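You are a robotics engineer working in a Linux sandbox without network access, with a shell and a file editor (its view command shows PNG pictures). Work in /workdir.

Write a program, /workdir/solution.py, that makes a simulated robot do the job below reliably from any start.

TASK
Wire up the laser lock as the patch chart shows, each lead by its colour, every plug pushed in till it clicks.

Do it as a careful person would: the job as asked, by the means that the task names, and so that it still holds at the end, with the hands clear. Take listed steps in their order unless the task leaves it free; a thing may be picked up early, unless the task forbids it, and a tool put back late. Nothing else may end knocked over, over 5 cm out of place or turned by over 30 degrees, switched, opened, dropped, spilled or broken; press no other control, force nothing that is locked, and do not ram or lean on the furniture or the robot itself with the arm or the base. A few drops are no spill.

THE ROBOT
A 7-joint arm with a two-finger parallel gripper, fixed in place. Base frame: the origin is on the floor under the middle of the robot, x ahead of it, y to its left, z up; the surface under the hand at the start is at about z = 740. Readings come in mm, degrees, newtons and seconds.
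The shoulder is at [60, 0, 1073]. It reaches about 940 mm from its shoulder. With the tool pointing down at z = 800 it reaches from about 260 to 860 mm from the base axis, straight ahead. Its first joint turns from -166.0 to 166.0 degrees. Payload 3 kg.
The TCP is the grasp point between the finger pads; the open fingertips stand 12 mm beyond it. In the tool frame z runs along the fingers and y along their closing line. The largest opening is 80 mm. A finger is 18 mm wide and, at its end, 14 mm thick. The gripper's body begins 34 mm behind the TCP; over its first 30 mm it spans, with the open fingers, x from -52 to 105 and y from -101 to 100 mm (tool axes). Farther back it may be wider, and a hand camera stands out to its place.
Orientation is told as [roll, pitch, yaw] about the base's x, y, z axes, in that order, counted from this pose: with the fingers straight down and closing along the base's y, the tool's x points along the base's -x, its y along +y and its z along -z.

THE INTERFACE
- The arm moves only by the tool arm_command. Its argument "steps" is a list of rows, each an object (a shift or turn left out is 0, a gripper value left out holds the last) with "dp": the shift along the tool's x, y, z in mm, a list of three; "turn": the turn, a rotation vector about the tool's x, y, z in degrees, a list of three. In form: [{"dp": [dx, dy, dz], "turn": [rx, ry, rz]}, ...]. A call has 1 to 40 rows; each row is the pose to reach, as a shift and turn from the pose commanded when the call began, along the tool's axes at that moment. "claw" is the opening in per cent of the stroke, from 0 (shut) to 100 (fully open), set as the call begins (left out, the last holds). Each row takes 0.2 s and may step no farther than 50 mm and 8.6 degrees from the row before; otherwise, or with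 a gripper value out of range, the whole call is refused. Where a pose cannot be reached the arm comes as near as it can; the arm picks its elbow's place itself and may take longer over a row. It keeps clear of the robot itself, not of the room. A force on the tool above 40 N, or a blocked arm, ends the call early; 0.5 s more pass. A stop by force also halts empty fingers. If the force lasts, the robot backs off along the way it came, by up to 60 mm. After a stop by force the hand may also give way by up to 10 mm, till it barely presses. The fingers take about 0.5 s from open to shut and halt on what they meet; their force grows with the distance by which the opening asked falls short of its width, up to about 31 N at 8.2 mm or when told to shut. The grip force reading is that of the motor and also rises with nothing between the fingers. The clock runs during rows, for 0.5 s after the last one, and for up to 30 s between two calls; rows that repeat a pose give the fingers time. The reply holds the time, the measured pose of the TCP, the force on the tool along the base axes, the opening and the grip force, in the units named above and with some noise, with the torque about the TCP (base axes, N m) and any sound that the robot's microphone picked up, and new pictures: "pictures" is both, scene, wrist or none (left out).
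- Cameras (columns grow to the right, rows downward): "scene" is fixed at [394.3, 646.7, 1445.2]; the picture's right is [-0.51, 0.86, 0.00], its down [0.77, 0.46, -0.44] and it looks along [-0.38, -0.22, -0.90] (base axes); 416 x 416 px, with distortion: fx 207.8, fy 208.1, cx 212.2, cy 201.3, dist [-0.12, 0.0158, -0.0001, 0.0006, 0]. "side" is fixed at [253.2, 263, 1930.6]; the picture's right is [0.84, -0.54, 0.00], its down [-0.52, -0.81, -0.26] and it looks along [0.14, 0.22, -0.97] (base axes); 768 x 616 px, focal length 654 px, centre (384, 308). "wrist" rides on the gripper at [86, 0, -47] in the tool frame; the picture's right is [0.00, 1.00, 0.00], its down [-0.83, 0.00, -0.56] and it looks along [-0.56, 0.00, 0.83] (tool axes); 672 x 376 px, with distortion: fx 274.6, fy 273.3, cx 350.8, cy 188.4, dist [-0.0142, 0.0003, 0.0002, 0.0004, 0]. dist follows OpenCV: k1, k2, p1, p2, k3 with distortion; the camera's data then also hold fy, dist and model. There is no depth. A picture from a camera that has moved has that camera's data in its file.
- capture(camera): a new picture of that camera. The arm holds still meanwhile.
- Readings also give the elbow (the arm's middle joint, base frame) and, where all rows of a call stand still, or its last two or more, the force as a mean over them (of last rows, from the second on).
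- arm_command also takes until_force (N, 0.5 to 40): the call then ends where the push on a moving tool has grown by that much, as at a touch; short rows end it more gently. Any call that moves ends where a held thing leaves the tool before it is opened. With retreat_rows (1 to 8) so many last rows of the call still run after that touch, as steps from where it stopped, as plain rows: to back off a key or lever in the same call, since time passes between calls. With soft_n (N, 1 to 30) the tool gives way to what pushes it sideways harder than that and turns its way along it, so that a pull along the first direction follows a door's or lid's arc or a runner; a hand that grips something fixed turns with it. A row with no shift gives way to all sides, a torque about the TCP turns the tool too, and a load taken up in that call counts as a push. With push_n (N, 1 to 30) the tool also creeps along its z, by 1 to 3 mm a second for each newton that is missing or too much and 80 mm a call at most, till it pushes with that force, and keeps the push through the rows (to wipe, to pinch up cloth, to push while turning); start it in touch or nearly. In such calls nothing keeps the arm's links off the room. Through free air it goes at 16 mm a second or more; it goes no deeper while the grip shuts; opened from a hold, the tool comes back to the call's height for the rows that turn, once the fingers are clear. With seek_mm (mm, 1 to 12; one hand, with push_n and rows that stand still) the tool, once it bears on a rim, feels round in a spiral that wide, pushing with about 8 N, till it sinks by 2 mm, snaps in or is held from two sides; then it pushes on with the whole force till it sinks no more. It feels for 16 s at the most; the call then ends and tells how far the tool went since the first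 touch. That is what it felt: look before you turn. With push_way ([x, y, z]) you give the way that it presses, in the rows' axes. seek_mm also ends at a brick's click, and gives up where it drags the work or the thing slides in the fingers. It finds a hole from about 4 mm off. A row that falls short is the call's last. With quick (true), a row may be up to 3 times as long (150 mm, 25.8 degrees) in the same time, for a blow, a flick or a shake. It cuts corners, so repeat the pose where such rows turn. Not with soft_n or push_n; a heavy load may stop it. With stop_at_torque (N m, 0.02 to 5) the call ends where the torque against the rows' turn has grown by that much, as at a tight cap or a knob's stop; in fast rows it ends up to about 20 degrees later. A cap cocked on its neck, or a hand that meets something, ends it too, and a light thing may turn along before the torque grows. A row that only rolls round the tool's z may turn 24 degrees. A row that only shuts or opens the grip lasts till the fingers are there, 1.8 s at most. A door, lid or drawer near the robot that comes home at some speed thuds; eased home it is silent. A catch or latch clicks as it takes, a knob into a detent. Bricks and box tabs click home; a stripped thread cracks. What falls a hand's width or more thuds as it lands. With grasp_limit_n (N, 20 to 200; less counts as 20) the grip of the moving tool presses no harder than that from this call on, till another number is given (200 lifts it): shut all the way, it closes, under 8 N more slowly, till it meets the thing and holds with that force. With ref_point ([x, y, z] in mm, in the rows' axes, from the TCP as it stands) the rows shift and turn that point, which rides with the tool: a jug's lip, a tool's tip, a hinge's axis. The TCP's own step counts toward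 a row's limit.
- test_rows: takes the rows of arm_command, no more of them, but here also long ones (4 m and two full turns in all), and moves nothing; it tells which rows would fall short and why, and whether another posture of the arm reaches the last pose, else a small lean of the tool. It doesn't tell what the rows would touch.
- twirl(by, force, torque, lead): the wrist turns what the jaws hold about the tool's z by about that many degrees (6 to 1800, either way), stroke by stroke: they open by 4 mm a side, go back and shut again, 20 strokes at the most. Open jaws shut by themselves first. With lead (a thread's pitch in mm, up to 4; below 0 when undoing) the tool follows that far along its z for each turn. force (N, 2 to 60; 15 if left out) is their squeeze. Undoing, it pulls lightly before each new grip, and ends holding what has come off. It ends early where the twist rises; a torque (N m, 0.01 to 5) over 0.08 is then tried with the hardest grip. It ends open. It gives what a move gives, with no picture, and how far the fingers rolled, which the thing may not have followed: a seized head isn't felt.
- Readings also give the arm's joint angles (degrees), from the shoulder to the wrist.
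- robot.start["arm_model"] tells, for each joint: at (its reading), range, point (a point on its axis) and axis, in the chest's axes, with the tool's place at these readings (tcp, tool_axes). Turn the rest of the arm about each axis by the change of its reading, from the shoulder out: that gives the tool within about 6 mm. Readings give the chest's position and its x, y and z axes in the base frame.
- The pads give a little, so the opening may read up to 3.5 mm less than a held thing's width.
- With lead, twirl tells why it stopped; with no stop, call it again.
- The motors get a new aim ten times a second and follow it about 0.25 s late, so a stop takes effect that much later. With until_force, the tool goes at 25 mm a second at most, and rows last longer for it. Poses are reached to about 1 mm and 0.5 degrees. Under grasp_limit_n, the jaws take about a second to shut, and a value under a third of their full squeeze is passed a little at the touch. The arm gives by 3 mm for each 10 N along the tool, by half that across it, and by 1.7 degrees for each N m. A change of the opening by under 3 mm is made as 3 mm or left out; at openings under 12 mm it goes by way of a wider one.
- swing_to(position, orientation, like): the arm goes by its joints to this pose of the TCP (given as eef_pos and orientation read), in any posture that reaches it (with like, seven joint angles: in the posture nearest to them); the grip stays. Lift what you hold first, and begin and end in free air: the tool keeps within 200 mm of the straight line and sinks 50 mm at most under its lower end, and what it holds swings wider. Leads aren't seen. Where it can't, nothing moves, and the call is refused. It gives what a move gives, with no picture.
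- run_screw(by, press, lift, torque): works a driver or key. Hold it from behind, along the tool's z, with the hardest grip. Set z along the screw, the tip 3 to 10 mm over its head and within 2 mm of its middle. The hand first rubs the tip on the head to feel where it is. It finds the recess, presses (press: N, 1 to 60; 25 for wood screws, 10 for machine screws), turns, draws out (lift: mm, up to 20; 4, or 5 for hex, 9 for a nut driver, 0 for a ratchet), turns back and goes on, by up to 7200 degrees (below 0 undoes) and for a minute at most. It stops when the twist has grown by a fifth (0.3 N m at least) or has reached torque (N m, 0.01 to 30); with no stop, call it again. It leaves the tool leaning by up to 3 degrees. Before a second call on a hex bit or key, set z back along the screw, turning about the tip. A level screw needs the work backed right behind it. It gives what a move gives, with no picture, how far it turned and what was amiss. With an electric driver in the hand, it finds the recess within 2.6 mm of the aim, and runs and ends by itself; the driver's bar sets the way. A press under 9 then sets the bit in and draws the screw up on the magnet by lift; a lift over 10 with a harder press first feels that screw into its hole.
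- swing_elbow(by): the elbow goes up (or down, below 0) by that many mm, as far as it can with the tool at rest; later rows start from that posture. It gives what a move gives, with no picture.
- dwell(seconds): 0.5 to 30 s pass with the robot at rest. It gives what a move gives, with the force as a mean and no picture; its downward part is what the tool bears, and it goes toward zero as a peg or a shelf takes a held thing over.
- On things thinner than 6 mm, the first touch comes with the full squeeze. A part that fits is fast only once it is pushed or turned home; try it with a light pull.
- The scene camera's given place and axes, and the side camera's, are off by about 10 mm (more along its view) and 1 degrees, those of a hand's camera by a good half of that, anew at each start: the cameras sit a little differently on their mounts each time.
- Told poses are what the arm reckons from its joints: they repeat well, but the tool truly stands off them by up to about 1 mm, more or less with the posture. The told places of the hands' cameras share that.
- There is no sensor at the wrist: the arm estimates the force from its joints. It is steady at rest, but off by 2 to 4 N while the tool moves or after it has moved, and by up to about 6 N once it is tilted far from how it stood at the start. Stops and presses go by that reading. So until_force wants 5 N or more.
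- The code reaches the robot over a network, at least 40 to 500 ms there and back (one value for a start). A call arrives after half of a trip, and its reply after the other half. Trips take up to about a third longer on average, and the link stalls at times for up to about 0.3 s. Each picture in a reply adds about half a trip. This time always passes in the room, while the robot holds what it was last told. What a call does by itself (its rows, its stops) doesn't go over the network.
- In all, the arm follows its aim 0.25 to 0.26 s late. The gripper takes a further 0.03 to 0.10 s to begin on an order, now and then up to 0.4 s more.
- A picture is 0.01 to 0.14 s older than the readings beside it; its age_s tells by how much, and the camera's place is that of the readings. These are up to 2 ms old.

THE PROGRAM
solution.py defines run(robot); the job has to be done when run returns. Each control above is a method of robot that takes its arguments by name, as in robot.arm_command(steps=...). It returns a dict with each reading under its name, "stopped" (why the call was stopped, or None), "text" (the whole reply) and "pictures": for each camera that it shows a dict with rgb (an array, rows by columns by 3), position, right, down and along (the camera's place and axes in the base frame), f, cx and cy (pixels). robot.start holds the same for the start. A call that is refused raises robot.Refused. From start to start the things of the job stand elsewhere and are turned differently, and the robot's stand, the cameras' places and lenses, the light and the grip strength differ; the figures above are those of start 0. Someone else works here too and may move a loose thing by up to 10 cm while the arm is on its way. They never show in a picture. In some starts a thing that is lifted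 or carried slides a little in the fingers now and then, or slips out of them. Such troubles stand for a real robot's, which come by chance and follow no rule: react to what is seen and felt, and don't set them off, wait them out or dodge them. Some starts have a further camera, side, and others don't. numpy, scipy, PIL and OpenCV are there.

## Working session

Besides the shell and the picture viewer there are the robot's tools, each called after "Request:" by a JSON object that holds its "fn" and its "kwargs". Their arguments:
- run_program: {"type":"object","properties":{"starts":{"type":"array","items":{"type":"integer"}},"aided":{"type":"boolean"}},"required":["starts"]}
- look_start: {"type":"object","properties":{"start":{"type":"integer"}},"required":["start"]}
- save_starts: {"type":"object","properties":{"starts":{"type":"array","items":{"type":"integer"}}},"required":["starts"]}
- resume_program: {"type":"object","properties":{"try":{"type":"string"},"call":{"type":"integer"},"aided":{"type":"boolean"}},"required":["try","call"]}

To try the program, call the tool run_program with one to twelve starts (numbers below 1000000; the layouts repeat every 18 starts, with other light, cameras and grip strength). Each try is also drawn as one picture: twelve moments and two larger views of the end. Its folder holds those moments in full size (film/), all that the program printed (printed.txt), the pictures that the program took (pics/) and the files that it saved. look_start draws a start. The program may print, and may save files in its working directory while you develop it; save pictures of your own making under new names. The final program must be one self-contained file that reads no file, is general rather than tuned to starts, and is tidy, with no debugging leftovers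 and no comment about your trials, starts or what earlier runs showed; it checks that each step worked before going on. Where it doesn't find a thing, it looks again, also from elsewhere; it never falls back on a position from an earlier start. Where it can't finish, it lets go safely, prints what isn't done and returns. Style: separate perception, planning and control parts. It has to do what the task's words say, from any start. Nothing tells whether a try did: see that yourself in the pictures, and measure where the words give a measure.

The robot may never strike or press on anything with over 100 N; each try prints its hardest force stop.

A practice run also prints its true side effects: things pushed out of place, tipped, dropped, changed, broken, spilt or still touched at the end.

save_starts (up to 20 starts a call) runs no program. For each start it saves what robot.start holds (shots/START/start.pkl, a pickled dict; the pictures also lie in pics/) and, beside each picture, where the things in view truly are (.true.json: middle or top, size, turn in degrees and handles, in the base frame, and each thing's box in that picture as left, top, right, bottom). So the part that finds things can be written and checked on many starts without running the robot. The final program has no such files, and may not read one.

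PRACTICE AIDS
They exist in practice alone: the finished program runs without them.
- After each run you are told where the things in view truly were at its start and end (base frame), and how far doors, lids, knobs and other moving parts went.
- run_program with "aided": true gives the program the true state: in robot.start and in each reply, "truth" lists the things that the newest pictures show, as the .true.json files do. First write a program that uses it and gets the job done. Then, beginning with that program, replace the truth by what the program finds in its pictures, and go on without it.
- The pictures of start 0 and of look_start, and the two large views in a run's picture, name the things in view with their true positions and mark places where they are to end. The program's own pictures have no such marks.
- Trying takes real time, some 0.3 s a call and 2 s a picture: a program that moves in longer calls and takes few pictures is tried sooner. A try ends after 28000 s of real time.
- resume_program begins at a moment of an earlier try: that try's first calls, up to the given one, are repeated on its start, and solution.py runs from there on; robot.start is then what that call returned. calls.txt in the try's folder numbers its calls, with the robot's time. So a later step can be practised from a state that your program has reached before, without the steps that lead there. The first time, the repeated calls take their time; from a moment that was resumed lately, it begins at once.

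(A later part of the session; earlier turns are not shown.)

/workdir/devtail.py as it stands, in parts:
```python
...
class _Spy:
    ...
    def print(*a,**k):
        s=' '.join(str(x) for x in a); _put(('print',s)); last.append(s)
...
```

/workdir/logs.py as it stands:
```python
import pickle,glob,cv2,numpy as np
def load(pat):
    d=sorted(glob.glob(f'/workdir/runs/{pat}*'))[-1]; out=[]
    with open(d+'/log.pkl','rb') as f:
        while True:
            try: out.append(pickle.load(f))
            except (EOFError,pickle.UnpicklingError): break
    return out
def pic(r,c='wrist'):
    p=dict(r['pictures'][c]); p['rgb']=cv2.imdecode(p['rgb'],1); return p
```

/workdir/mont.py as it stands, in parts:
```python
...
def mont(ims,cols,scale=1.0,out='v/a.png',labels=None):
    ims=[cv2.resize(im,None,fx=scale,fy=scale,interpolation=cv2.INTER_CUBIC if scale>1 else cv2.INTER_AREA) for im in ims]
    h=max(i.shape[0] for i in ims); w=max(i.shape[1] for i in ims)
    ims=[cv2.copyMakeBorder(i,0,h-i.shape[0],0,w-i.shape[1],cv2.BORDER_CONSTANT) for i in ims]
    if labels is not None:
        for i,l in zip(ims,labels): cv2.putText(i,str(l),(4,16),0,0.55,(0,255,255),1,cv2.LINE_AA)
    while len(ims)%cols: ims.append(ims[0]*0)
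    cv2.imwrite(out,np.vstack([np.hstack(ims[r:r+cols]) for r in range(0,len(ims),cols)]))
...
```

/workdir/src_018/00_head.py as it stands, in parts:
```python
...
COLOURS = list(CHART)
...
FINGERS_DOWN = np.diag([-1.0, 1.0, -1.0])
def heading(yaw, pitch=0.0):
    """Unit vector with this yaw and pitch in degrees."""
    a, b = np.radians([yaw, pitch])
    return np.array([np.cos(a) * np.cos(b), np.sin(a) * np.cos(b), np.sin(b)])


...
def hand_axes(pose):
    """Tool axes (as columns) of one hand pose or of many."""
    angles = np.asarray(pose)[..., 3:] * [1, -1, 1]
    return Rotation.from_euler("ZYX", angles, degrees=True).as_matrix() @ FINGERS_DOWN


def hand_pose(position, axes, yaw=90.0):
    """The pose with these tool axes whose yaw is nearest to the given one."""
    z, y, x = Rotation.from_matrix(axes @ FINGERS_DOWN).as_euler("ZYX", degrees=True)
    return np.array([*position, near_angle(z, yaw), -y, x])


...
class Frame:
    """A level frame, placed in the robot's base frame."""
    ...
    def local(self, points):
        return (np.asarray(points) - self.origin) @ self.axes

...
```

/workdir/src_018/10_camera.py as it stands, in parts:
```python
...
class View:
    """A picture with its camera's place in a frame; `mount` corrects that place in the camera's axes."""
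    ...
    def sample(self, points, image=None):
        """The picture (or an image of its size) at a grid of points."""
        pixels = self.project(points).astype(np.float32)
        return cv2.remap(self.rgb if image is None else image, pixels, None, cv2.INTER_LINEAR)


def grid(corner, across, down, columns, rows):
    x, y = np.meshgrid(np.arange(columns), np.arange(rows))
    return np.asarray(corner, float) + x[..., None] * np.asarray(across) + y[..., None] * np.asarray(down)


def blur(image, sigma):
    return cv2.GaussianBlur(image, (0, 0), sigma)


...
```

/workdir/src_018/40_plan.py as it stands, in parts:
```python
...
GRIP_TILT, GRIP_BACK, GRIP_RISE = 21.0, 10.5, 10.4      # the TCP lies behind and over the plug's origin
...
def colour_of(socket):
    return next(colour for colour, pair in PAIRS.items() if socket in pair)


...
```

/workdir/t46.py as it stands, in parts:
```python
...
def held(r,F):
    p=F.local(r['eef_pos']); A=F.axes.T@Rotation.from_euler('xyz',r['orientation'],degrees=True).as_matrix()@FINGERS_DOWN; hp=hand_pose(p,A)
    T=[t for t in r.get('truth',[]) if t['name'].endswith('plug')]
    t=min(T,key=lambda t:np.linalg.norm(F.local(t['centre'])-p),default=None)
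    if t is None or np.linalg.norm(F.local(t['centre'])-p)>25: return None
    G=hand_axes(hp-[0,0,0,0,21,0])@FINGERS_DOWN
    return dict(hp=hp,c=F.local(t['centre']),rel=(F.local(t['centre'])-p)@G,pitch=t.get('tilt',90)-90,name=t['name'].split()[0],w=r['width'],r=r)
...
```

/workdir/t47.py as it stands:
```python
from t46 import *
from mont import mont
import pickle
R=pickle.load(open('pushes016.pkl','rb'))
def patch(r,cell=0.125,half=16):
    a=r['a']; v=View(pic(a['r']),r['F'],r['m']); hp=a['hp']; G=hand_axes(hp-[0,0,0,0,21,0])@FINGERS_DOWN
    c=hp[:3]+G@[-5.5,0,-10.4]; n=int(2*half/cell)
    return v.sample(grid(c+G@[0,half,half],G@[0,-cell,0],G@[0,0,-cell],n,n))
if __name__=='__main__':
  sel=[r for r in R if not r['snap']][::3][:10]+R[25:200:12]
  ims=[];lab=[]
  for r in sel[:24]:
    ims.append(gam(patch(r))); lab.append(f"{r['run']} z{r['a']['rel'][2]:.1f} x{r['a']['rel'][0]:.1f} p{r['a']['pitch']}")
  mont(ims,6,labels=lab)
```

```bash
cd /workdir && cat data.py mont.py && python3 t47.py && ls -la v/ | tail -5
```

```text
from core import *
from logs import *
def shots(pat,tag):
    L=load(pat); o,y,m,S=[e[2] for e in L if e[0]=='note' and e[1]=='cal'][0]; F=Frame(o,y); out=[]; on=False
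    for e in L:
        if e[0]=='note': on=e[1]==tag
        if e[0]=='call' and 'eef_pos' in e[4]: r=e[4]
        if on and e[0]=='call' and 'wrist' in e[4]['pictures']:
            v=View(pic(e[4]),F,m); v.truth=[(t['name'].split()[0],F.local(t['centre']),t['yaw']-y) for t in e[4].get('truth',[]) if t['name'].endswith('plug')]; out.append(v)
            v.hand=hand_pose(F.local(r['eef_pos']),F.axes.T@Rotation.from_euler('xyz',r['orientation'],degrees=True).as_matrix()@FINGERS_DOWN); v.opening=r['width']; v.n=e[1]
    return out
def gam(im): return np.ascontiguousarray((255*(im[...,::-1]/255.)**0.8).astype(np.uint8))
def draw(im,v,p,col=(0,255,0),s=1,off=(0,0)):
    e=heading(p.yaw,p.pitch); w=v.eye-p.at; w=w-e*(w@e); w/=np.linalg.norm(w); n=np.cross(e,w); t=np.linspace(0,2*np.pi,20)[:,None]
    for a,b,r0,r1 in (BOOT,BODY,SLEEVE,PIN):
        P=np.vstack([p.at+a*e+r0*(np.cos(t)*n+np.sin(t)*w),p.at+b*e+r1*(np.cos(t)*n+np.sin(t)*w)])
        cv2.polylines(im,[cv2.convexHull((((v.project(P)-off+0.5)*s-0.5)*16).astype(np.int32))],True,col,1,cv2.LINE_AA,4)
def overlay(tv,ps):
    v=tv.view; im=gam(v.rgb); im[~tv.usable]//=2
    for p in ps: draw(im,v,p)
    im=np.ascontiguousarray(im[::-1,::-1])
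    for p in ps:
        x,y=v.project(p.at); cv2.putText(im,f'{p.colour[:3]}{p.quality*100:.0f}',(int(672-x-20),int(376-y-14)),0,0.45,(0,255,255),1,cv2.LINE_AA)
    return im
def why(K,corners):
    q,e=K.best_posture(corners); print('ease',round(e,1),'limits',K.limits.round().tolist()); q=q[None]
    for p in np.vstack([corners[0],spread(corners,50,10)]):
        q0=q; q,e=K.follow(q,p[None])
        if e[0]<8: print('   ',p.round(),q[0].round(),'ease',e.round(1),'dq',np.abs(q-q0).max().round())
import cv2, numpy as np, sys
def mont(ims,cols,scale=1.0,out='v/a.png',labels=None):
    ims=[cv2.resize(im,None,fx=scale,fy=scale,interpolation=cv2.INTER_CUBIC if scale>1 else cv2.INTER_AREA) for im in ims]
    h=max(i.shape[0] for i in ims); w=max(i.shape[1] for i in ims)
    ims=[cv2.copyMakeBorder(i,0,h-i.shape[0],0,w-i.shape[1],cv2.BORDER_CONSTANT) for i in ims]
    if labels is not None:
        for i,l in zip(ims,labels): cv2.putText(i,str(l),(4,16),0,0.55,(0,255,255),1,cv2.LINE_AA)
    while len(ims)%cols: ims.append(ims[0]*0)
    cv2.imwrite(out,np.vstack([np.hstack(ims[r:r+cols]) for r in range(0,len(ims),cols)]))
if __name__=='__main__':
    import glob
    d=sys.argv[1]; cols=int(sys.argv[2]); scale=float(sys.argv[3]); ids=sys.argv[4:]
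    d=glob.glob(f'runs/{d}*')[0]
    ims=[]
    for i in ids:
        if i.isdigit(): ims.append(np.ascontiguousarray(cv2.imread(f'{d}/pics/{int(i):03d}_wrist.png')[::-1,::-1]))
        else:
            n,c=i.split('_'); ims.append(cv2.imread(f'{d}/pics/{int(n):03d}_{c}.png'))
    mont(ims,cols,scale,labels=ids)
-rw-r--r--  1 agent agent   4850533 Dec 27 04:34 scene.png
-rw-r--r--  1 agent agent   4100541 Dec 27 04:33 side0.png
-rw-r--r--  1 agent agent   4088416 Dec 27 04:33 side1.png
-rw-r--r--  1 agent agent   4176007 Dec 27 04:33 side2.png
-rw-r--r--  1 agent agent   3641292 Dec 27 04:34 wrist.png
```

View /workdir/v/a.png

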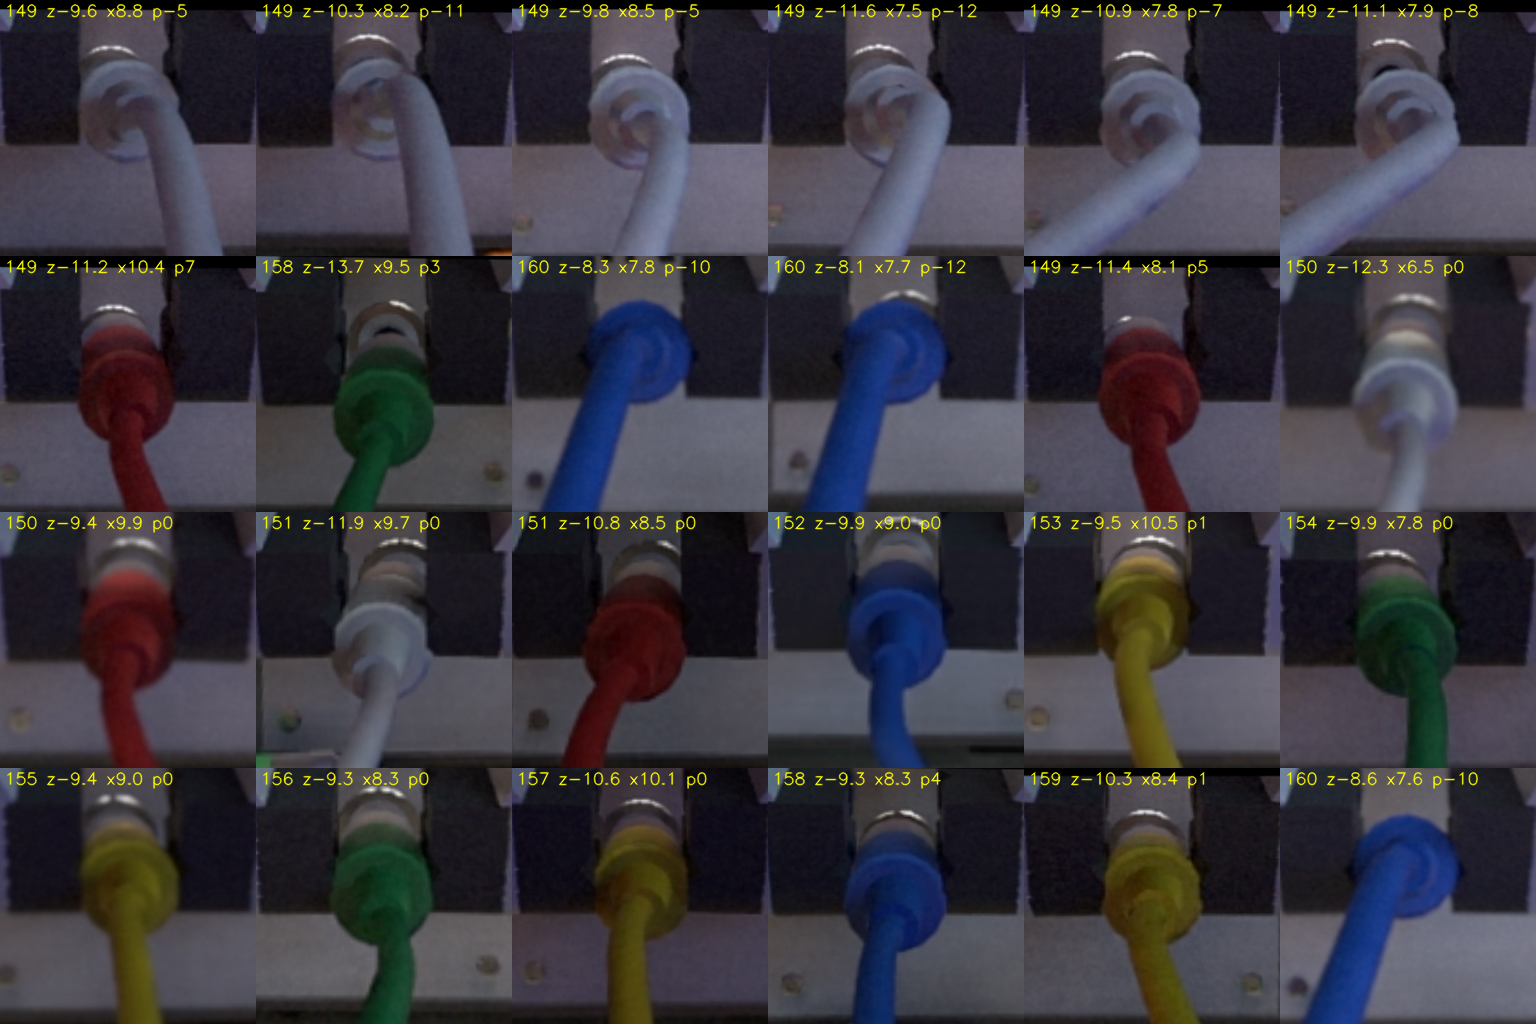

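```bash
cd /workdir && cat > t51.py <<'E'
from t47 import *
print(len(R))
ims=[];lab=[]
for col in ('black','white'):
  sel=[r for r in R if r['a']['name']==col]
  sel=[r for r in sel if r['k']==0][::2][:12]
  for r in sel:
    p=patch(r).astype(float); p=np.clip(p*200/np.percentile(p,95),0,255).astype(np.uint8)
    ims.append(gam(p)); lab.append(f"{r['run']} z{r['a']['rel'][2]:.1f} x{r['a']['rel'][0]:.1f} p{r['a']['pitch']}")
mont(ims,6,labels=lab)
E
python3 t51.py
```

```text
194
```

View /workdir/v/a.png

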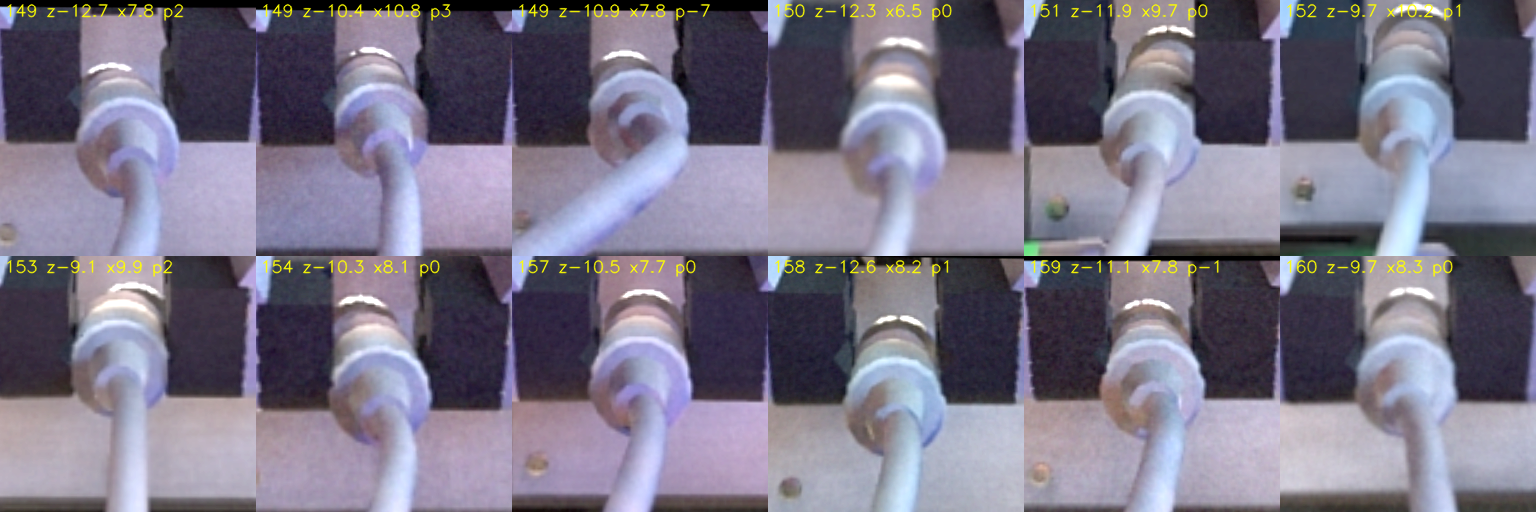

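```bash
cd /workdir && cat > t52.py <<'E'
# dataset of all pushes with pictures (truth if there)
from t46 import *
import pickle
out=[]
for d in sorted(glob.glob('runs/01[4-8]*')):
    L=load(d[5:]); c=[e[2] for e in L if e[0]=='note' and e[1]=='cal']
    if not c: continue
    o,y,m,S=c[0]; F=Frame(o,y); prev=None; k=0; n=0
    for e in L:
        if e[0]!='call' or 'eef_pos' not in e[4]: continue
        if e[3].get('claw')==0: k=0
        if e[3].get('until_force')==24:
            r=prev[4]
            if 'wrist' in (r.get('pictures') or {}):
                p=F.local(r['eef_pos']); A=F.axes.T@Rotation.from_euler('xyz',r['orientation'],degrees=True).as_matrix()@FINGERS_DOWN; hp=hand_pose(p,A)
                si=np.abs(S[:,0]-hp[0]).argmin(); a=held(r,F); 
                if a: a.pop('r')
                out.append(dict(run=d[5:],n=e[1],k=k,a=a,hp=hp,pic=r['pictures']['wrist'],F=F,m=m,s=S[si],colour=colour_of(si),snap='snap' in str(e[4].get('heard')),w=r['width'])); n+=1
            k+=1
        prev=e
    print(d,n)
pickle.dump(out,open('held.pkl','wb'))
E
python3 t52.py | tr '\n' ' '; cat logs.py
```

```text
runs/014_start144 14 runs/014_start145 20 runs/014_start146 17 runs/014_start147 22 runs/014_start148 14 import pickle,glob,cv2,numpy as np
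def load(pat):
    d=sorted(glob.glob(f'/workdir/runs/{pat}*'))[-1]; out=[]
    with open(d+'/log.pkl','rb') as f:
        while True:
            try: out.append(pickle.load(f))
            except (EOFError,pickle.UnpicklingError): break
    return out
def pic(r,c='wrist'):
    p=dict(r['pictures'][c]); p['rgb']=cv2.imdecode(p['rgb'],1); return pTraceback (most recent call last):
  File "/workdir/t52.py", line 6, in <module>
    L=load(d[5:]); c=[e[2] for e in L if e[0]=='note' and e[1]=='cal']
  File "/workdir/logs.py", line 4, in load
    with open(d+'/log.pkl','rb') as f:
         ~~~~^^^^^^^^^^^^^^^^^^^
FileNotFoundError: [Errno 2] No such file or directory: '/workdir/runs/015_start144/log.pkl'
```

```bash
cd /workdir && sed -i "s#glob.glob('runs/01\[4-8\]\*')#glob.glob('runs/01[4678]*')#" t52.py && sed -i "s#^    L=load(d\[5:\]); c=#    if not glob.glob(d+'/log.pkl'): continue\n    L=load(d[5:]); c=#" t52.py && python3 t52.py | tr '\n' ' '; ls -la held.pkl; nproc
```

```text
runs/014_start144 14 runs/014_start145 20 runs/014_start146 17 runs/014_start147 22 runs/014_start148 14 runs/016_start149 39 runs/016_start150 30 runs/016_start151 27 runs/016_start152 18 runs/016_start153 17 runs/016_start154 16 runs/016_start155 14 runs/016_start156 17 runs/016_start157 25 runs/016_start158 19 runs/016_start159 16 runs/016_start160 21 runs/017_start149 0 runs/017_start150 0 runs/017_start157 0 runs/018_start161 0 runs/018_start162 0 runs/018_start163 0 runs/018_start164 0 runs/018_start165 0 runs/018_start166 0 runs/018_start167 0 runs/018_start168 0 runs/018_start169 0 runs/018_start173 0 runs/018_start174 0 runs/018_start175 0 -rw-r--r-- 1 agent agent 114299544 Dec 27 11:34 held.pkl
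2
```

```bash
cd /workdir && cat > t53.py <<'E'
from data import *
from mont import mont
import pickle,sys
np.set_printoptions(suppress=True,linewidth=220,precision=1)
R=pickle.load(open('held.pkl','rb'))
def view_of(r):
    if 'v' not in r: r['v']=View(pic({'pictures':{'wrist':r['pic']}}),r['F'],r['m'])
    return r['v']
def est(r,Rr=6.3,d=0.55,sat=0.35):
    v=view_of(r); hp=r['hp']; G=hand_axes(hp-[0,0,0,0,GRIP_TILT,0])@FINGERS_DOWN
    img=np.log(blur(v.rgb.astype(np.float32),0.6)+8)
    rear=hp[:3]+G@[GRIP_BACK-16,0,-GRIP_RISE]
    def edges(centres,angles,rad):
        ring=np.c_[0*angles,np.sin(angles),np.cos(angles)]@G.T
        i,o=(v.sample(centres[:,None]+(rad+s)*ring,img) for s in (-d,d))
        return i-o
    A=np.radians(np.arange(0,360,7.5))
    off=grid([0,-2,-6],[0,0.2,0],[0,0,0.2],21,51).reshape(-1,3)
    s=np.tanh(np.linalg.norm(edges(rear+off@G.T,A,Rr),axis=2)/sat).mean(axis=1)
    o=off[s.argmax()]; c=rear+G@o
    P=np.arange(-13,24,0.5); A=np.radians(np.arange(-40,41,5))
    e=edges(c+16*heading(0*P,P).T@G.T,A,Rr)
    return dict(o=o,s=s.max(),P=P,e=e,c=c,G=G,rear=rear,img=img)
def truth(r):
    a=r['a']
    if not a: return None
    G=hand_axes(r['hp']-[0,0,0,0,GRIP_TILT,0])@FINGERS_DOWN
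    lean=r['hp'][4]-GRIP_TILT
    return a['rel'],a['pitch']-lean
if __name__=='__main__':
  for Rr in (6.0,6.3,6.5):
    E=[]
    for r in R:
        t=truth(r)
        if t is None: continue
        e=est(r,Rr); rel,p=t
        E.append([COLOURS.index(r['colour']),e['s'],e['o'][1],rel[1],e['o'][2],rel[2],rel[0],p,r['hp'][4]-21])
    E=np.array(E); X=np.c_[np.ones(len(E)),E[:,5]+10.4,E[:,6]-9,E[:,7]]
    w=np.linalg.lstsq(X,E[:,4],rcond=None)[0]; res=E[:,4]-X@w
    print(Rr,len(E),'score',np.percentile(E[:,1],[0,5,50]).round(2),'w',w.round(2).tolist(),'res',np.percentile(res,[0,5,25,75,95,100]),'y',np.percentile(E[:,2]-E[:,3],[0,5,50,95,100]), np.percentile(E[:,3],[0,5,50,95,100]))
E
python3 t53.py
```

```text
6.0 245 score [0.6 0.8 0.9] w [0.16, 0.75, 0.19, -0.24] res [-2.3 -1.7 -0.5  0.4  1.5  8.6] y [-2.  -0.8  0.2  0.9  1.4] [-1.  -0.6  0.1  0.8  1.3]
6.3 245 score [0.7 0.8 0.9] w [0.15, 0.88, 0.19, -0.22] res [-1.4 -1.  -0.5  0.3  1.   3.4] y [-1.5 -0.7  0.2  0.9  1.4] [-1.  -0.6  0.1  0.8  1.3]
6.5 245 score [0.7 0.8 0.9] w [0.14, 0.9, 0.22, -0.2] res [-1.6 -1.1 -0.5  0.4  1.2  3.2] y [-1.4 -0.6  0.2  0.9  1.3] [-1.  -0.6  0.1  0.8  1.3]
```

```bash
cd /workdir && cat > t54.py <<'E'
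from t53 import *
rows=[]
for r in R:
    e=est(r,6.3); t=truth(r)
    D=e['e']; n=np.linalg.norm(D,axis=2)
    # chroma of own colour
    v=view_of(r); g=grid(e['c']+e['G']@[0,-4,-4],e['G']@[0,1,0],e['G']@[0,0,1],9,9); own=np.median(v.sample(g,e['img']).reshape(-1,3),axis=0)
    ch=own-own.mean(); 
    if r['colour']=='black': w=-np.ones(3)/3**.5
    elif r['colour']=='white': w=np.ones(3)/3**.5
    else: w=ch/np.linalg.norm(ch)
    s=np.tanh((D@w)/0.5).mean(axis=1)
    rows.append((r,e,t,s))
import collections
for col in COLOURS:
    Z=[(e['P'][s.argmax()],t[1],s.max()) for r,e,t,s in rows if r['colour']==col and t]
    if Z:
        Z=np.array(Z); print(col,len(Z),np.percentile(Z[:,0]-Z[:,1],[0,5,25,50,75,95,100]),np.percentile(Z[:,2],[0,10,50]).round(2))
    else: print(col,np.sort([e['P'][s.argmax()] for r,e,t,s in rows if r['colour']==col and r['snap']]))
ims=[];lab=[]
sel=[x for x in rows if x[0]['colour']=='black'][::3][:8]+[x for x in rows if x[2] and abs(x[1]['P'][x[3].argmax()]-x[2][1])>3.5][::2][:16]
for r,e,t,s in sel:
    v=view_of(r); G=e['G']; cell=.125; p=v.sample(grid(e['rear']+G@[0,16,16],G@[0,-cell,0],G@[0,0,-cell],256,256)).astype(float); p=gam(np.clip(p*200/np.percentile(p,95),0,255).astype(np.uint8))
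    def px(P):
        ray=P-v.eye; k=((e['rear']-v.eye)@G[:,0])/(ray@G[:,0]); q=(v.eye+ray*k[:,None]-e['rear'])@G; return ((16-q[:,1:])/cell).astype(int)
    A=np.radians(np.arange(0,360,15)); ring=np.c_[0*A,np.sin(A),np.cos(A)]@G.T*6.3; pe=e['P'][s.argmax()]
    for x,y in px(e['c']+ring): cv2.circle(p,(int(x),int(y)),1,(0,255,0))
    for x,y in px(e['c']+16*G@heading(0,pe)+ring[[-3,-2,-1,0,1,2,3]]): cv2.circle(p,(int(x),int(y)),1,(0,255,255))
    ims.append(p); lab.append(f"{r['run'][-3:]} est{pe:.0f} "+(f"true{t[1]:.0f}" if t else str(r['snap'])))
mont(ims,6,labels=lab)
E
python3 t54.py
```

```text
red 67 [-12.6 -11.8  -3.9  -2.8  -1.6  -0.5  -0.2] [0.5 0.6 0.7]
yellow 51 [-11.5  -7.9  -3.5  -1.9  -1.   -0.2   0.1] [0.5 0.6 0.7]
green 34 [-13.5 -12.6 -10.7  -3.7  -1.2  -0.5   1.6] [0.4 0.4 0.5]
white 51 [-16.  -13.1  -0.9   2.2  13.1  36.   41.8] [0.7 0.8 0.8]
blue 42 [-8.6 -3.  -2.  -1.4 -0.4  5.8  6.7] [0.5 0.6 0.7]
purple [-3.5 -3.  -3.  -3.  -3.  -2.5 -2.  -2.  -1.5 -1.5 -1.5 -1.5 -1.5 -1.5 -1.  -1.  -1.  -1.  -1.  -1.  -0.5 -0.5 -0.5 -0.5 -0.5 -0.5  0.   0.   0.5  0.5  2.   2.5  4. ]
orange [-9.5 -5.5 -4.5 -4.5 -3.5 -3.5 -3.  -3.  -3.  -3.  -2.5 -2.5 -2.5 -2.  -2.  -1.5 -1.5 -1.5 -1.5 -1.5 -1.  -1.  -1.  -0.5 -0.5 -0.5 -0.5 -0.5  2. ]
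black [-13.   -6.   -4.   -3.5  -3.5  -3.   -3.   -3.   -3.   -3.   -2.5  -2.5  -2.5  -2.5  -2.5  -2.   -2.   -2.   -2.   -2.   -1.5  -1.   -0.5  -0.5   0.    0.    0.    0.5   1.5   9.   12.5  13. ]
```

View /workdir/v/a.png

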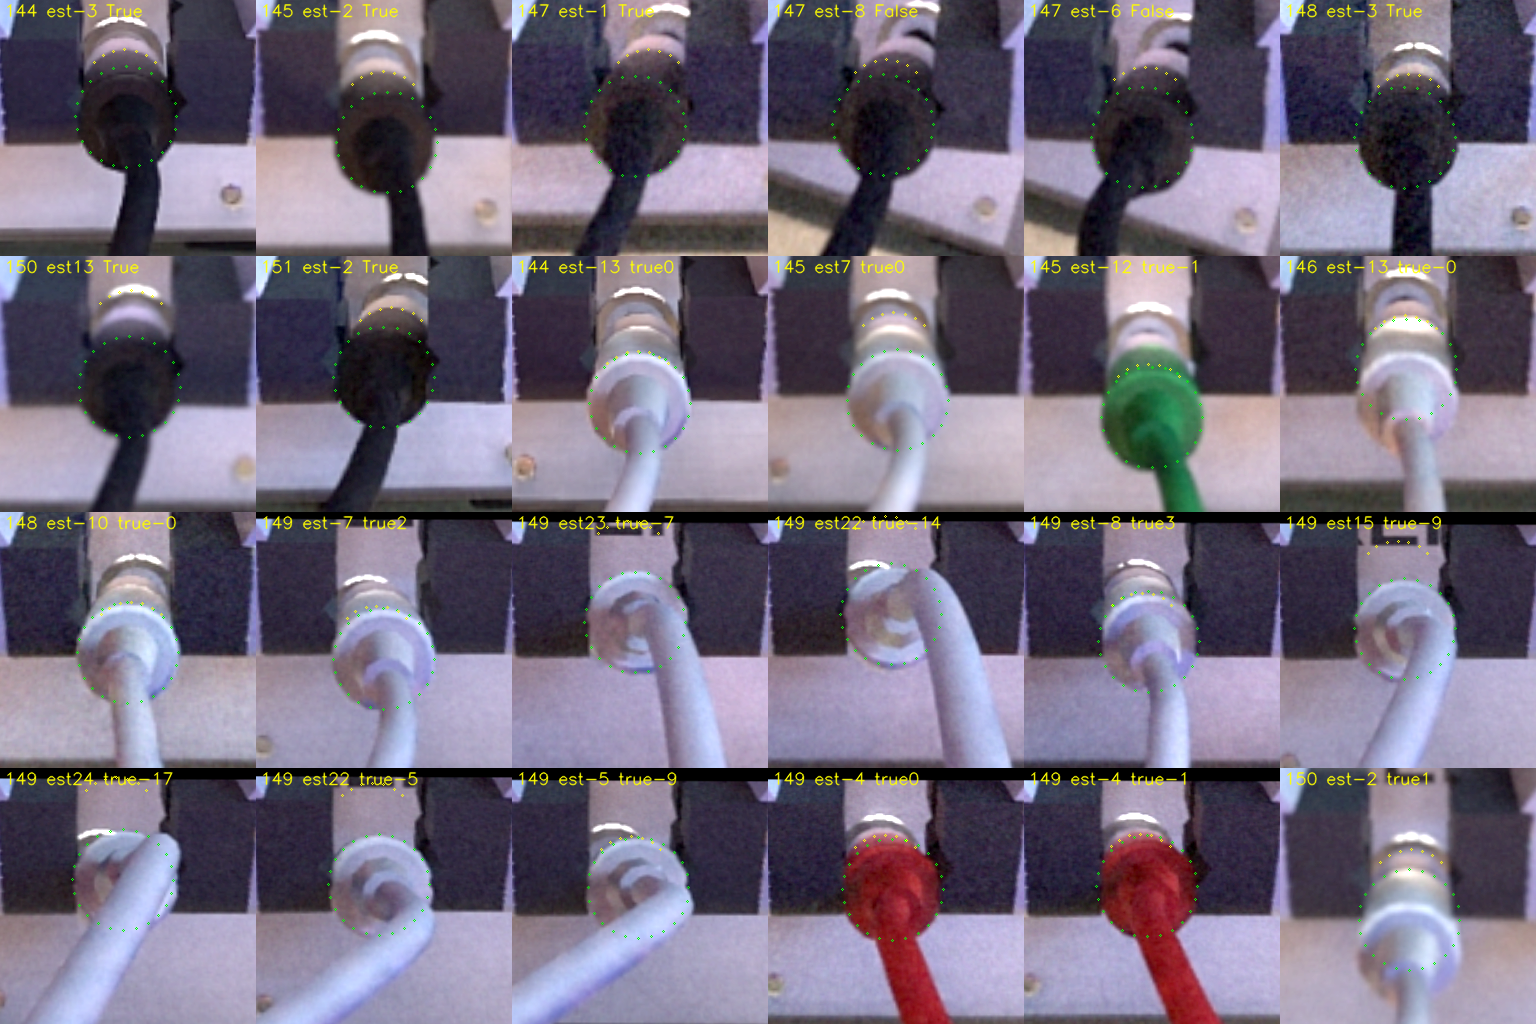

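```bash
cd /workdir && cat > t55.py <<'E'
from t53 import *
import sys
Rr=float(sys.argv[1]); thr=float(sys.argv[2])
rows=[]
for r in R:
    e=est(r,Rr); t=truth(r); v=view_of(r); G=e['G']; img=e['img']; c=e['c']
    P=np.arange(-18,26,0.5); A=np.radians(np.arange(-25,26,5)); ring=np.c_[0*A,np.sin(A),np.cos(A)]@G.T
    prof=v.sample((c+16*heading(0*P,P).T@G.T)[:,None]+6.3*ring,img).mean(axis=1)
    own=np.median(v.sample(grid(c+G@[0,-4,-4],G@[0,1,0],G@[0,0,1],9,9),img).reshape(-1,3),axis=0)
    bg=np.median(prof[P>10],axis=0)
    d=own-bg
    if r['colour'] not in ('black','white'): d=d-d.mean()
    o=(prof-bg)@d/(d@d)
    k=np.argmax(o<(thr if r['colour']!='black' else 0.5)); pe=P[k]
    if r['colour']=='white':
        A=np.radians(np.arange(-70,71,10)); ring=np.c_[0*A,np.sin(A),np.cos(A)]@G.T
        C=(c-8*heading(0*P,P).T@G.T)[:,None]
        f=lambda rad:v.sample(C+rad*ring,img)
        s=(f(2.1)-f(3.0))@[0,0,1]; pe=P[np.tanh(s/0.15).mean(axis=1).argmax()]
    rows.append((r,e,t,pe))
for col in COLOURS:
    Z=[(pe,t[1]) for r,e,t,pe in rows if r['colour']==col and t]
    if Z:
        Z=np.array(Z); print(col,len(Z),np.percentile(Z[:,0]-Z[:,1],[0,5,25,50,75,95,100]))
    else: print(col,np.percentile([pe for r,e,t,pe in rows if r['colour']==col and r['snap']],[0,5,25,50,75,95,100]))
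import matplotlib; matplotlib.use('Agg'); import matplotlib.pyplot as plt
f,ax=plt.subplots(1,2,figsize=(12,6))
for r,e,t,pe in rows:
    if t: ax[int(r['colour']=='white')].plot(t[1],pe,'.' if r['snap'] else 'x',color=r['colour'] if r['colour']!='white' else 'gray')
for a in ax: a.plot([-15,20],[-15,20]); a.grid()
plt.savefig('v/a.png')
E
python3 t55.py 6.3 0.4; python3 t55.py 6.1 0.33
```

```text
red 67 [-5.8 -5.1 -3.6 -2.8 -2.  -0.3  0.2]
yellow 51 [-8.5 -5.2 -3.4 -2.4 -1.9  0.   0.5]
green 34 [-11.8 -10.7  -7.8  -5.4  -2.6  -0.6   1.1]
white 51 [-19.1 -14.7  -2.6  -0.2  23.4  33.   42.3]
blue 42 [-8.7 -7.4 -4.2 -3.2 -1.8  6.5  7.2]
purple [-4.5 -4.  -3.5 -2.5 -1.   1.   3. ]
orange [-7.  -5.8 -3.5 -2.5 -1.  -0.2  1.5]
black [-14.  -10.   -7.5  -6.8  -4.9  -1.6  -1. ]
red 67 [-4.3 -3.8 -2.7 -2.  -1.4  2.9  4. ]
yellow 51 [-4.8 -4.2 -2.6 -1.9 -1.3  1.7  3.5]
green 34 [-11.3  -8.7  -5.6  -3.5  -2.    1.8   3.5]
white 51 [-18.3 -17.7  -3.6   0.9  24.4  34.   36.4]
blue 42 [-4.6 -4.5 -3.1 -2.2 -1.4  6.8  7.7]
purple [-3.  -2.5 -2.  -1.5 -1.   1.7  2.5]
orange [-5.5 -4.9 -2.  -1.   0.5  3.   3.5]
black [-17.5 -12.6  -7.5  -6.2  -4.   -0.4   2. ]Traceback (most recent call last):
  File "/workdir/t55.py", line 26, in <module>
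    import matplotlib; matplotlib.use('Agg'); import matplotlib.pyplot as plt
    ^^^^^^^^^^^^^^^^^
ModuleNotFoundError: No module named 'matplotlib'
Traceback (most recent call last):
  File "/workdir/t55.py", line 26, in <module>
    import matplotlib; matplotlib.use('Agg'); import matplotlib.pyplot as plt
    ^^^^^^^^^^^^^^^^^
ModuleNotFoundError: No module named 'matplotlib'
```

```bash
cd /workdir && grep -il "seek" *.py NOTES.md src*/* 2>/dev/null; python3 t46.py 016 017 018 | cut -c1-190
```

```text
h before 280 [-1.  -0.2  0.5  1.3  1.5  2.4  3.3]
u before 280 [-2.3 -1.3 -0.5  0.   0.4  1.   1.2]
pitch before 280 [-6. -1.  0.  1.  1.  3.  6.]
h after 280 [-1.3 -0.3  0.2  0.4  0.6  1.3  1.6]
v after 280 [-14.4 -14.2 -13.4 -13.  -12.7 -12.2 -11.2]
pitch after 280 [-4. -2. -1.  0.  0.  1.  4.]
relz 280 [-13.8 -12.3 -10.8 -10.2  -9.7  -9.   -8.2]
relx 280 [ 5.8  7.2  8.2  8.9  9.8 10.9 12.4]
force 280 [-24.  -21.8 -18.2 -16.1 -13.2  -2.1   4.3]
149 88 whi 0 -- grip [ 9.1 -9.1] rel [ 8.8 -9.6] uh [0.4 1.3] -5 -> [  0.4 -16.7   2.3] -5 relx 8.9 F -2.0 12.2
149 91 whi 1 -- grip [ 9.1 -9.1] rel [ 8.9 -9.8] uh [0.4 4.3] -6 -> [ -0.3 -17.4   2.3] -6 relx 8.7 F -3.0 12.2
149 94 whi 2 -- grip [ 9.1 -9.1] rel [  8.6 -10.1] uh [0.4 6.3] -7 -> [ -0.3 -18.8   4.3] -10 relx 8.5 F -1.0 12.2
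149 97 whi 3 -- grip [ 9.1 -9.1] rel [  8.2 -10.3] uh [-0.3 -1.7] -11 -> [  0.4 -20.9  -1.7] -15 relx 7.4 F -2.0 12.2
149 151 whi 0 -- grip [  8.2 -10.4] rel [ 8.5 -9.8] uh [-0.6  3.3] -5 -> [  0.1 -15.9   2.3] -5 relx 8.7 F -2.0 12.2
149 154 whi 1 -- grip [  8.2 -10.4] rel [ 8.6 -9.9] uh [-0.6  5.3] -5 -> [  0.1 -17.3   3.3] -9 relx 8.6 F -1.0 12.2
149 157 whi 2 -- grip [  8.2 -10.4] rel [  8.4 -10.6] uh [0.2 7.3] -9 -> [  0.1 -20.2   5.3] -12 relx 7.6 F -4.0 11.9
149 160 whi 3 -- grip [  8.2 -10.4] rel [  7.5 -11.6] uh [ 0.2 -0.7] -12 -> [  0.1 -20.2  -1.7] -18 relx 7.4 F -1.0 11.9
149 186 whi 0 -- grip [  7.4 -10.1] rel [  7.8 -10.9] uh [0.2 1.3] -7 -> [  0.1 -21.6   0.3] -6 relx 8.4 F -1.0 11.9
149 189 whi 1 -- grip [  7.4 -10.1] rel [  8.1 -10.9] uh [-0.6  2.3] -6 -> [  0.1 -17.3   2.3] -6 relx 8.1 F -2.0 12.2
149 192 whi 2 -- grip [  7.4 -10.1] rel [  8.1 -10.4] uh [-0.6  5.3] -5 -> [  0.1 -18.8   3.3] -9 relx 7.3 F -1.0 11.9
149 195 whi 3 -- grip [  7.4 -10.1] rel [  7.9 -11.1] uh [ 0.2 -1.7] -8 -> [ -0.6 -20.9  -3.7] -9 relx 8.0 F -3.0 11.9
149 411 red 0 -- grip [ 10.4 -10.2] rel [ 10.4 -11.2] uh [-0.2  0.3] 7 -> [ -0.2 -19.3  -1.7] 5 relx 8.2 F -2.0 11.9
149 414 red 1 OK grip [ 10.4 -10.2] rel [  8.1 -11.4] uh [-0.2  2.3] 5 -> [ -0.2 -13.6  -0.7] 1 relx 8.0 F -22.0 11.9
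150 158 whi 0 -- grip [  7.6 -11.8] rel [  6.5 -12.3] uh [0.7 1.3] 0 -> [  0.7 -19.4  -2.7] 7 relx 6.7 F -2.0 11.3
150 161 whi 1 -- grip [  7.6 -11.8] rel [  6.9 -15.2] uh [-0.3  1.3] 5 -> [  0.7 -16.4  -0.7] 3 relx 6.7 F -0.0 10.9
150 164 whi 2 OK grip [  7.6 -11.8] rel [  5.9 -16.7] uh [0.7 2.3] 1 -> [  0.7 -14.4   0.3] 0 relx 6.0 F -4.0 10.9
158 498 gre 0 -- grip [  8.9 -10.1] rel [  9.5 -13.7] uh [ 0.9 -2.3] 3 -> [  0.1 -18.1  -1.3] 6 relx 8.8 F -3.0 11.6
158 501 gre 1 OK grip [  8.9 -10.1] rel [  8.7 -13.3] uh [0.2 0.7] 4 -> [  0.1 -12.4  -0.3] 3 relx 8.9 F -24.0 11.6
160 118 blu 0 -- grip [ 6.8 -9. ] rel [ 8.  -8.6] uh [-0.6  2.5] -12 -> [  0.4 -21.3   4.5] -11 relx 7.2 F -5.0 12.2
160 121 blu 1 -- grip [ 6.8 -9. ] rel [ 7.6 -8.6] uh [0.4 5.5] -10 -> [  0.4 -19.3   4.5] -11 relx 7.8 F -5.0 12.2
160 124 blu 2 -- grip [ 6.8 -9. ] rel [ 7.8 -8.3] uh [-0.6  7.5] -10 -> [  0.4 -20.3   5.5] -13 relx 6.9 F -7.0 12.2
160 127 blu 3 -- grip [ 6.8 -9. ] rel [ 7.7 -8.5] uh [-0.6  0.5] -12 -> [  0.4 -22.3  -0.5] -13 relx 7.1 F -5.0 12.2
160 267 yel 0 -- grip [ 9.1 -9.6] rel [  8.7 -12.1] uh [ 0.4 -0.5] -1 -> [ -0.6 -18.3  -1.5] 5 relx 7.3 F -2.0 11.5
160 270 yel 1 OK grip [ 9.1 -9.6] rel [  7.2 -12.3] uh [-0.6  0.5] 4 -> [ -0.6 -13.3   0.5] 1 relx 6.3 F -22.0 11.5
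165 200 blu 0 -- grip [  7.4 -10. ] rel [ 7.9 -9. ] uh [-0.4  1.4] -7 -> [  0.5 -16.8   2.4] -5 relx 7.4 F -22.0 12.0
165 203 blu 1 OK grip [  7.4 -10. ] rel [ 7.1 -9.3] uh [0.6 2.4] -4 -> [  0.5 -12.8   1.4] -4 relx 7.6 F -20.0 12.0
167 202 red 0 -- grip [  8.7 -10.5] rel [ 10.1 -11.1] uh [-1.2 -0.4] 4 -> [ -0.5 -16.7  -1.4] 6 relx 6.6 F -18.0 11.5
167 205 red 1 -- grip [  8.7 -10.5] rel [  6.  -11.7] uh [-1.1 -0.4] 6 -> [ -0.5 -18.2  -2.4] 8 relx 2.4 F -18.0 11.6
167 208 red 2 -- grip [  8.7 -10.5] rel [  2.6 -12.7] uh [-0.4 -2.4] 8 -> [ -0.5 -18.2  -3.4] 10 relx 1.7 F -20.0 11.8
167 211 red 3 -- grip [  8.7 -10.5] rel [  1.1 -13.2] uh [-0.4  2.6] -1 -> [ -0.5 -16.7   0.6] -1 relx 1.0 F -14.0 11.8
168 294 whi 0 -- grip [ 8.3 -9.7] rel [  8.7 -13.8] uh [-0.1 -1.8] 0 -> [ -0.1 -22.9  -5.8] 8 relx 0.1 F -19.0 11.8
168 297 whi 1 -- grip [ 8.3 -9.7] rel [  0.4 -14. ] uh [-1.1 -2.8] 9 -> [ -0.1 -19.9  -3.8] 11 relx -0.2 F -20.0 11.8
168 300 whi 2 -- grip [ 8.3 -9.7] rel [ -1.  -13.7] uh [-1.1 -2.8] 12 -> [ -0.1 -19.9  -4.8] 14 relx -0.5 F -18.0 11.6
168 303 whi 3 -- grip [ 8.3 -9.7] rel [ -0.7 -14.8] uh [-0.1  1.2] 3 -> [ -1.1 -18.9  -0.8] 2 relx -1.2 F -14.0 11.6
173 105 red 0 -- grip [ 10.3 -10.7] rel [ 11.2 -10.7] uh [-0.1  0. ] 2 -> [ -0.1 -15.5  -2. ] 6 relx 8.6 F -22.0 11.3
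173 108 red 1 -- grip [ 10.3 -10.7] rel [  8.9 -12.7] uh [-0.1 -1. ] 6 -> [ -0.1 -15.5  -3. ] 8 relx 5.2 F -21.0 11.3
173 111 red 2 -- grip [ 10.3 -10.7] rel [  4.5 -13.9] uh [-0.1 -3. ] 9 -> [ -0.1 -17.5  -6. ] 16 relx 1.7 F -19.0 11.2
173 114 red 3 -- grip [ 10.3 -10.7] rel [  1.7 -15.5] uh [0.8 0. ] 3 -> [ -0.1 -16.5  -2. ] 5 relx 1.8 F -13.0 11.0
173 157 red 0 -- grip [  9.3 -11.4] rel [ 12.  -12.2] uh [-0.1 -1. ] 4 -> [ -0.1 -14.9  -2. ] 5 relx 9.3 F -20.0 11.5
173 160 red 1 OK grip [  9.3 -11.4] rel [  9.1 -12.5] uh [-1.1  0. ] 1 -> [ -0.1 -10.9  -1. ] 2 relx 8.8 F -20.0 11.5
173 374 yel 0 -- grip [ 10.2 -11. ] rel [ 10.6 -10.5] uh [-0.1  1. ] 2 -> [ -0.1 -15.   -2. ] 6 relx 9.0 F -22.0 11.3
173 377 yel 1 OK grip [ 10.2 -11. ] rel [  9.  -12.7] uh [-0.1 -1. ] 4 -> [ -0.1 -11.   -1. ] 3 relx 8.6 F -19.0 11.3
174 287 red 0 -- grip [  9.4 -10.4] rel [  9.3 -11.1] uh [ 0.9 -0.5] 2 -> [  0.9 -17.   -1.5] 6 relx 6.0 F 0.0 11.3
174 290 red 1 -- grip [  9.4 -10.4] rel [  5. -12.] uh [-0.1 -0.5] 6 -> [  0.9 -17.   -1.5] 7 relx 3.3 F -20.0 11.6
174 293 red 2 -- grip [  9.4 -10.4] rel [  2.8 -13.3] uh [-0.1 -2.5] 7 -> [  0.9 -19.   -5.5] 15 relx 1.2 F -19.0 11.3
174 296 red 3 -- grip [  9.4 -10.4] rel [  1.2 -14.5] uh [0.9 0.5] 1 -> [ -0.1 -17.   -0.5] 1 relx 1.2 F -14.0 11.3
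```

```bash
cd /workdir && cat > t56.py <<'E'
from t53 import *
def fit(r,Rr,d,sat,top,sig=0.6):
    v=view_of(r); hp=r['hp']; G=hand_axes(hp-[0,0,0,0,GRIP_TILT,0])@FINGERS_DOWN
    img=np.log(blur(v.rgb.astype(np.float32),sig)+8)
    rear=hp[:3]+G@[GRIP_BACK-16,0,-GRIP_RISE]
    A=np.radians(np.arange(top,361-top,6)); ring=np.c_[0*A,np.sin(A),np.cos(A)]@G.T
    off=grid([0,-2,-8],[0,0.25,0],[0,0,0.2],17,61).reshape(-1,3); C=(rear+off@G.T)[:,None]
    s=np.tanh(np.linalg.norm(v.sample(C+(Rr-d)*ring,img)-v.sample(C+(Rr+d)*ring,img),axis=2)/sat).mean(axis=1)
    return off[s.argmax()],s.max(),C[s.argmax(),0]
if __name__=='__main__':
 for par in ((6.3,.55,.35,0),(6.3,.55,.35,30),(6.3,.55,.35,50),(6.1,.55,.35,40),(6.5,.55,.35,40),(6.3,.4,.35,40),(6.3,.55,.7,40),(6.3,.4,.7,0),(6.3,.4,1.2,40)):
    E=[]
    for r in R:
        t=truth(r)
        if t is None: continue
        o,s,c=fit(r,*par); rel,p=t
        E.append([COLOURS.index(r['colour']),int(r['run'][-3:]),o[2]-(rel[2]+10.4-15*np.sin(np.radians(p))+0.24*(rel[0]-9)),s])
    E=np.array(E); res=E[:,2].copy()
    runs=[np.median(res[E[:,1]==k]) for k in np.unique(E[:,1])]
    for k in np.unique(E[:,1]): res[E[:,1]==k]-=np.median(res[E[:,1]==k])
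    print(par,'runs',np.mean(runs).round(2),np.std(runs).round(2),'res',np.percentile(res,[0,5,25,75,95,100]),res.std().round(2),'col',np.array([np.median(res[E[:,0]==k]) for k in range(5)]),np.percentile(E[:,3],[0,5,50]).round(2).tolist())
E
python3 t56.py
```

```text
(6.3, 0.55, 0.35, 0) runs 0.08 0.49 res [-1.2 -0.7 -0.3  0.3  0.7  4.2] 0.6 col [ 0.2  0.   0.  -0.  -0.1] [0.66, 0.8, 0.89]
(6.3, 0.55, 0.35, 30) runs 0.12 0.45 res [-1.3 -0.8 -0.3  0.3  0.8  4.1] 0.58 col [ 0.1  0.   0.  -0.1 -0.2] [0.64, 0.79, 0.9]
(6.3, 0.55, 0.35, 50) runs 0.02 0.43 res [-1.5 -0.9 -0.4  0.4  0.9 11.2] 0.99 col [ 0.1  0.   0.1  0.  -0.2] [0.68, 0.77, 0.9]
(6.1, 0.55, 0.35, 40) runs 0.09 0.36 res [-1.2 -0.7 -0.3  0.4  0.9 11.2] 1.02 col [ 0.  -0.   0.1  0.  -0.1] [0.63, 0.75, 0.89]
(6.5, 0.55, 0.35, 40) runs 0.12 0.46 res [-1.7 -0.8 -0.4  0.3  0.8  1.4] 0.53 col [ 0.1  0.   0.  -0.1 -0.2] [0.67, 0.79, 0.9]
(6.3, 0.4, 0.35, 40) runs -0.02 0.39 res [-1.5 -0.7 -0.3  0.3  0.7  4.1] 0.59 col [ 0.1  0.   0.2 -0.1 -0.1] [0.61, 0.73, 0.87]
(6.3, 0.55, 0.7, 40) runs 0.04 0.36 res [-1.3 -0.6 -0.3  0.3  0.8 11.3] 0.9 col [ 0.1  0.   0.1  0.  -0.1] [0.48, 0.62, 0.78]
(6.3, 0.4, 0.7, 0) runs -0.05 0.38 res [-1.3 -0.6 -0.2  0.3  0.7  8.9] 0.79 col [ 0.1  0.   0.   0.  -0.1] [0.45, 0.58, 0.68]
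(6.3, 0.4, 1.2, 40) runs 0.0 0.34 res [-1.4 -0.6 -0.3  0.3  0.7 11.2] 0.84 col [ 0.   0.   0.1  0.1 -0.2] [0.27, 0.42, 0.56]
```

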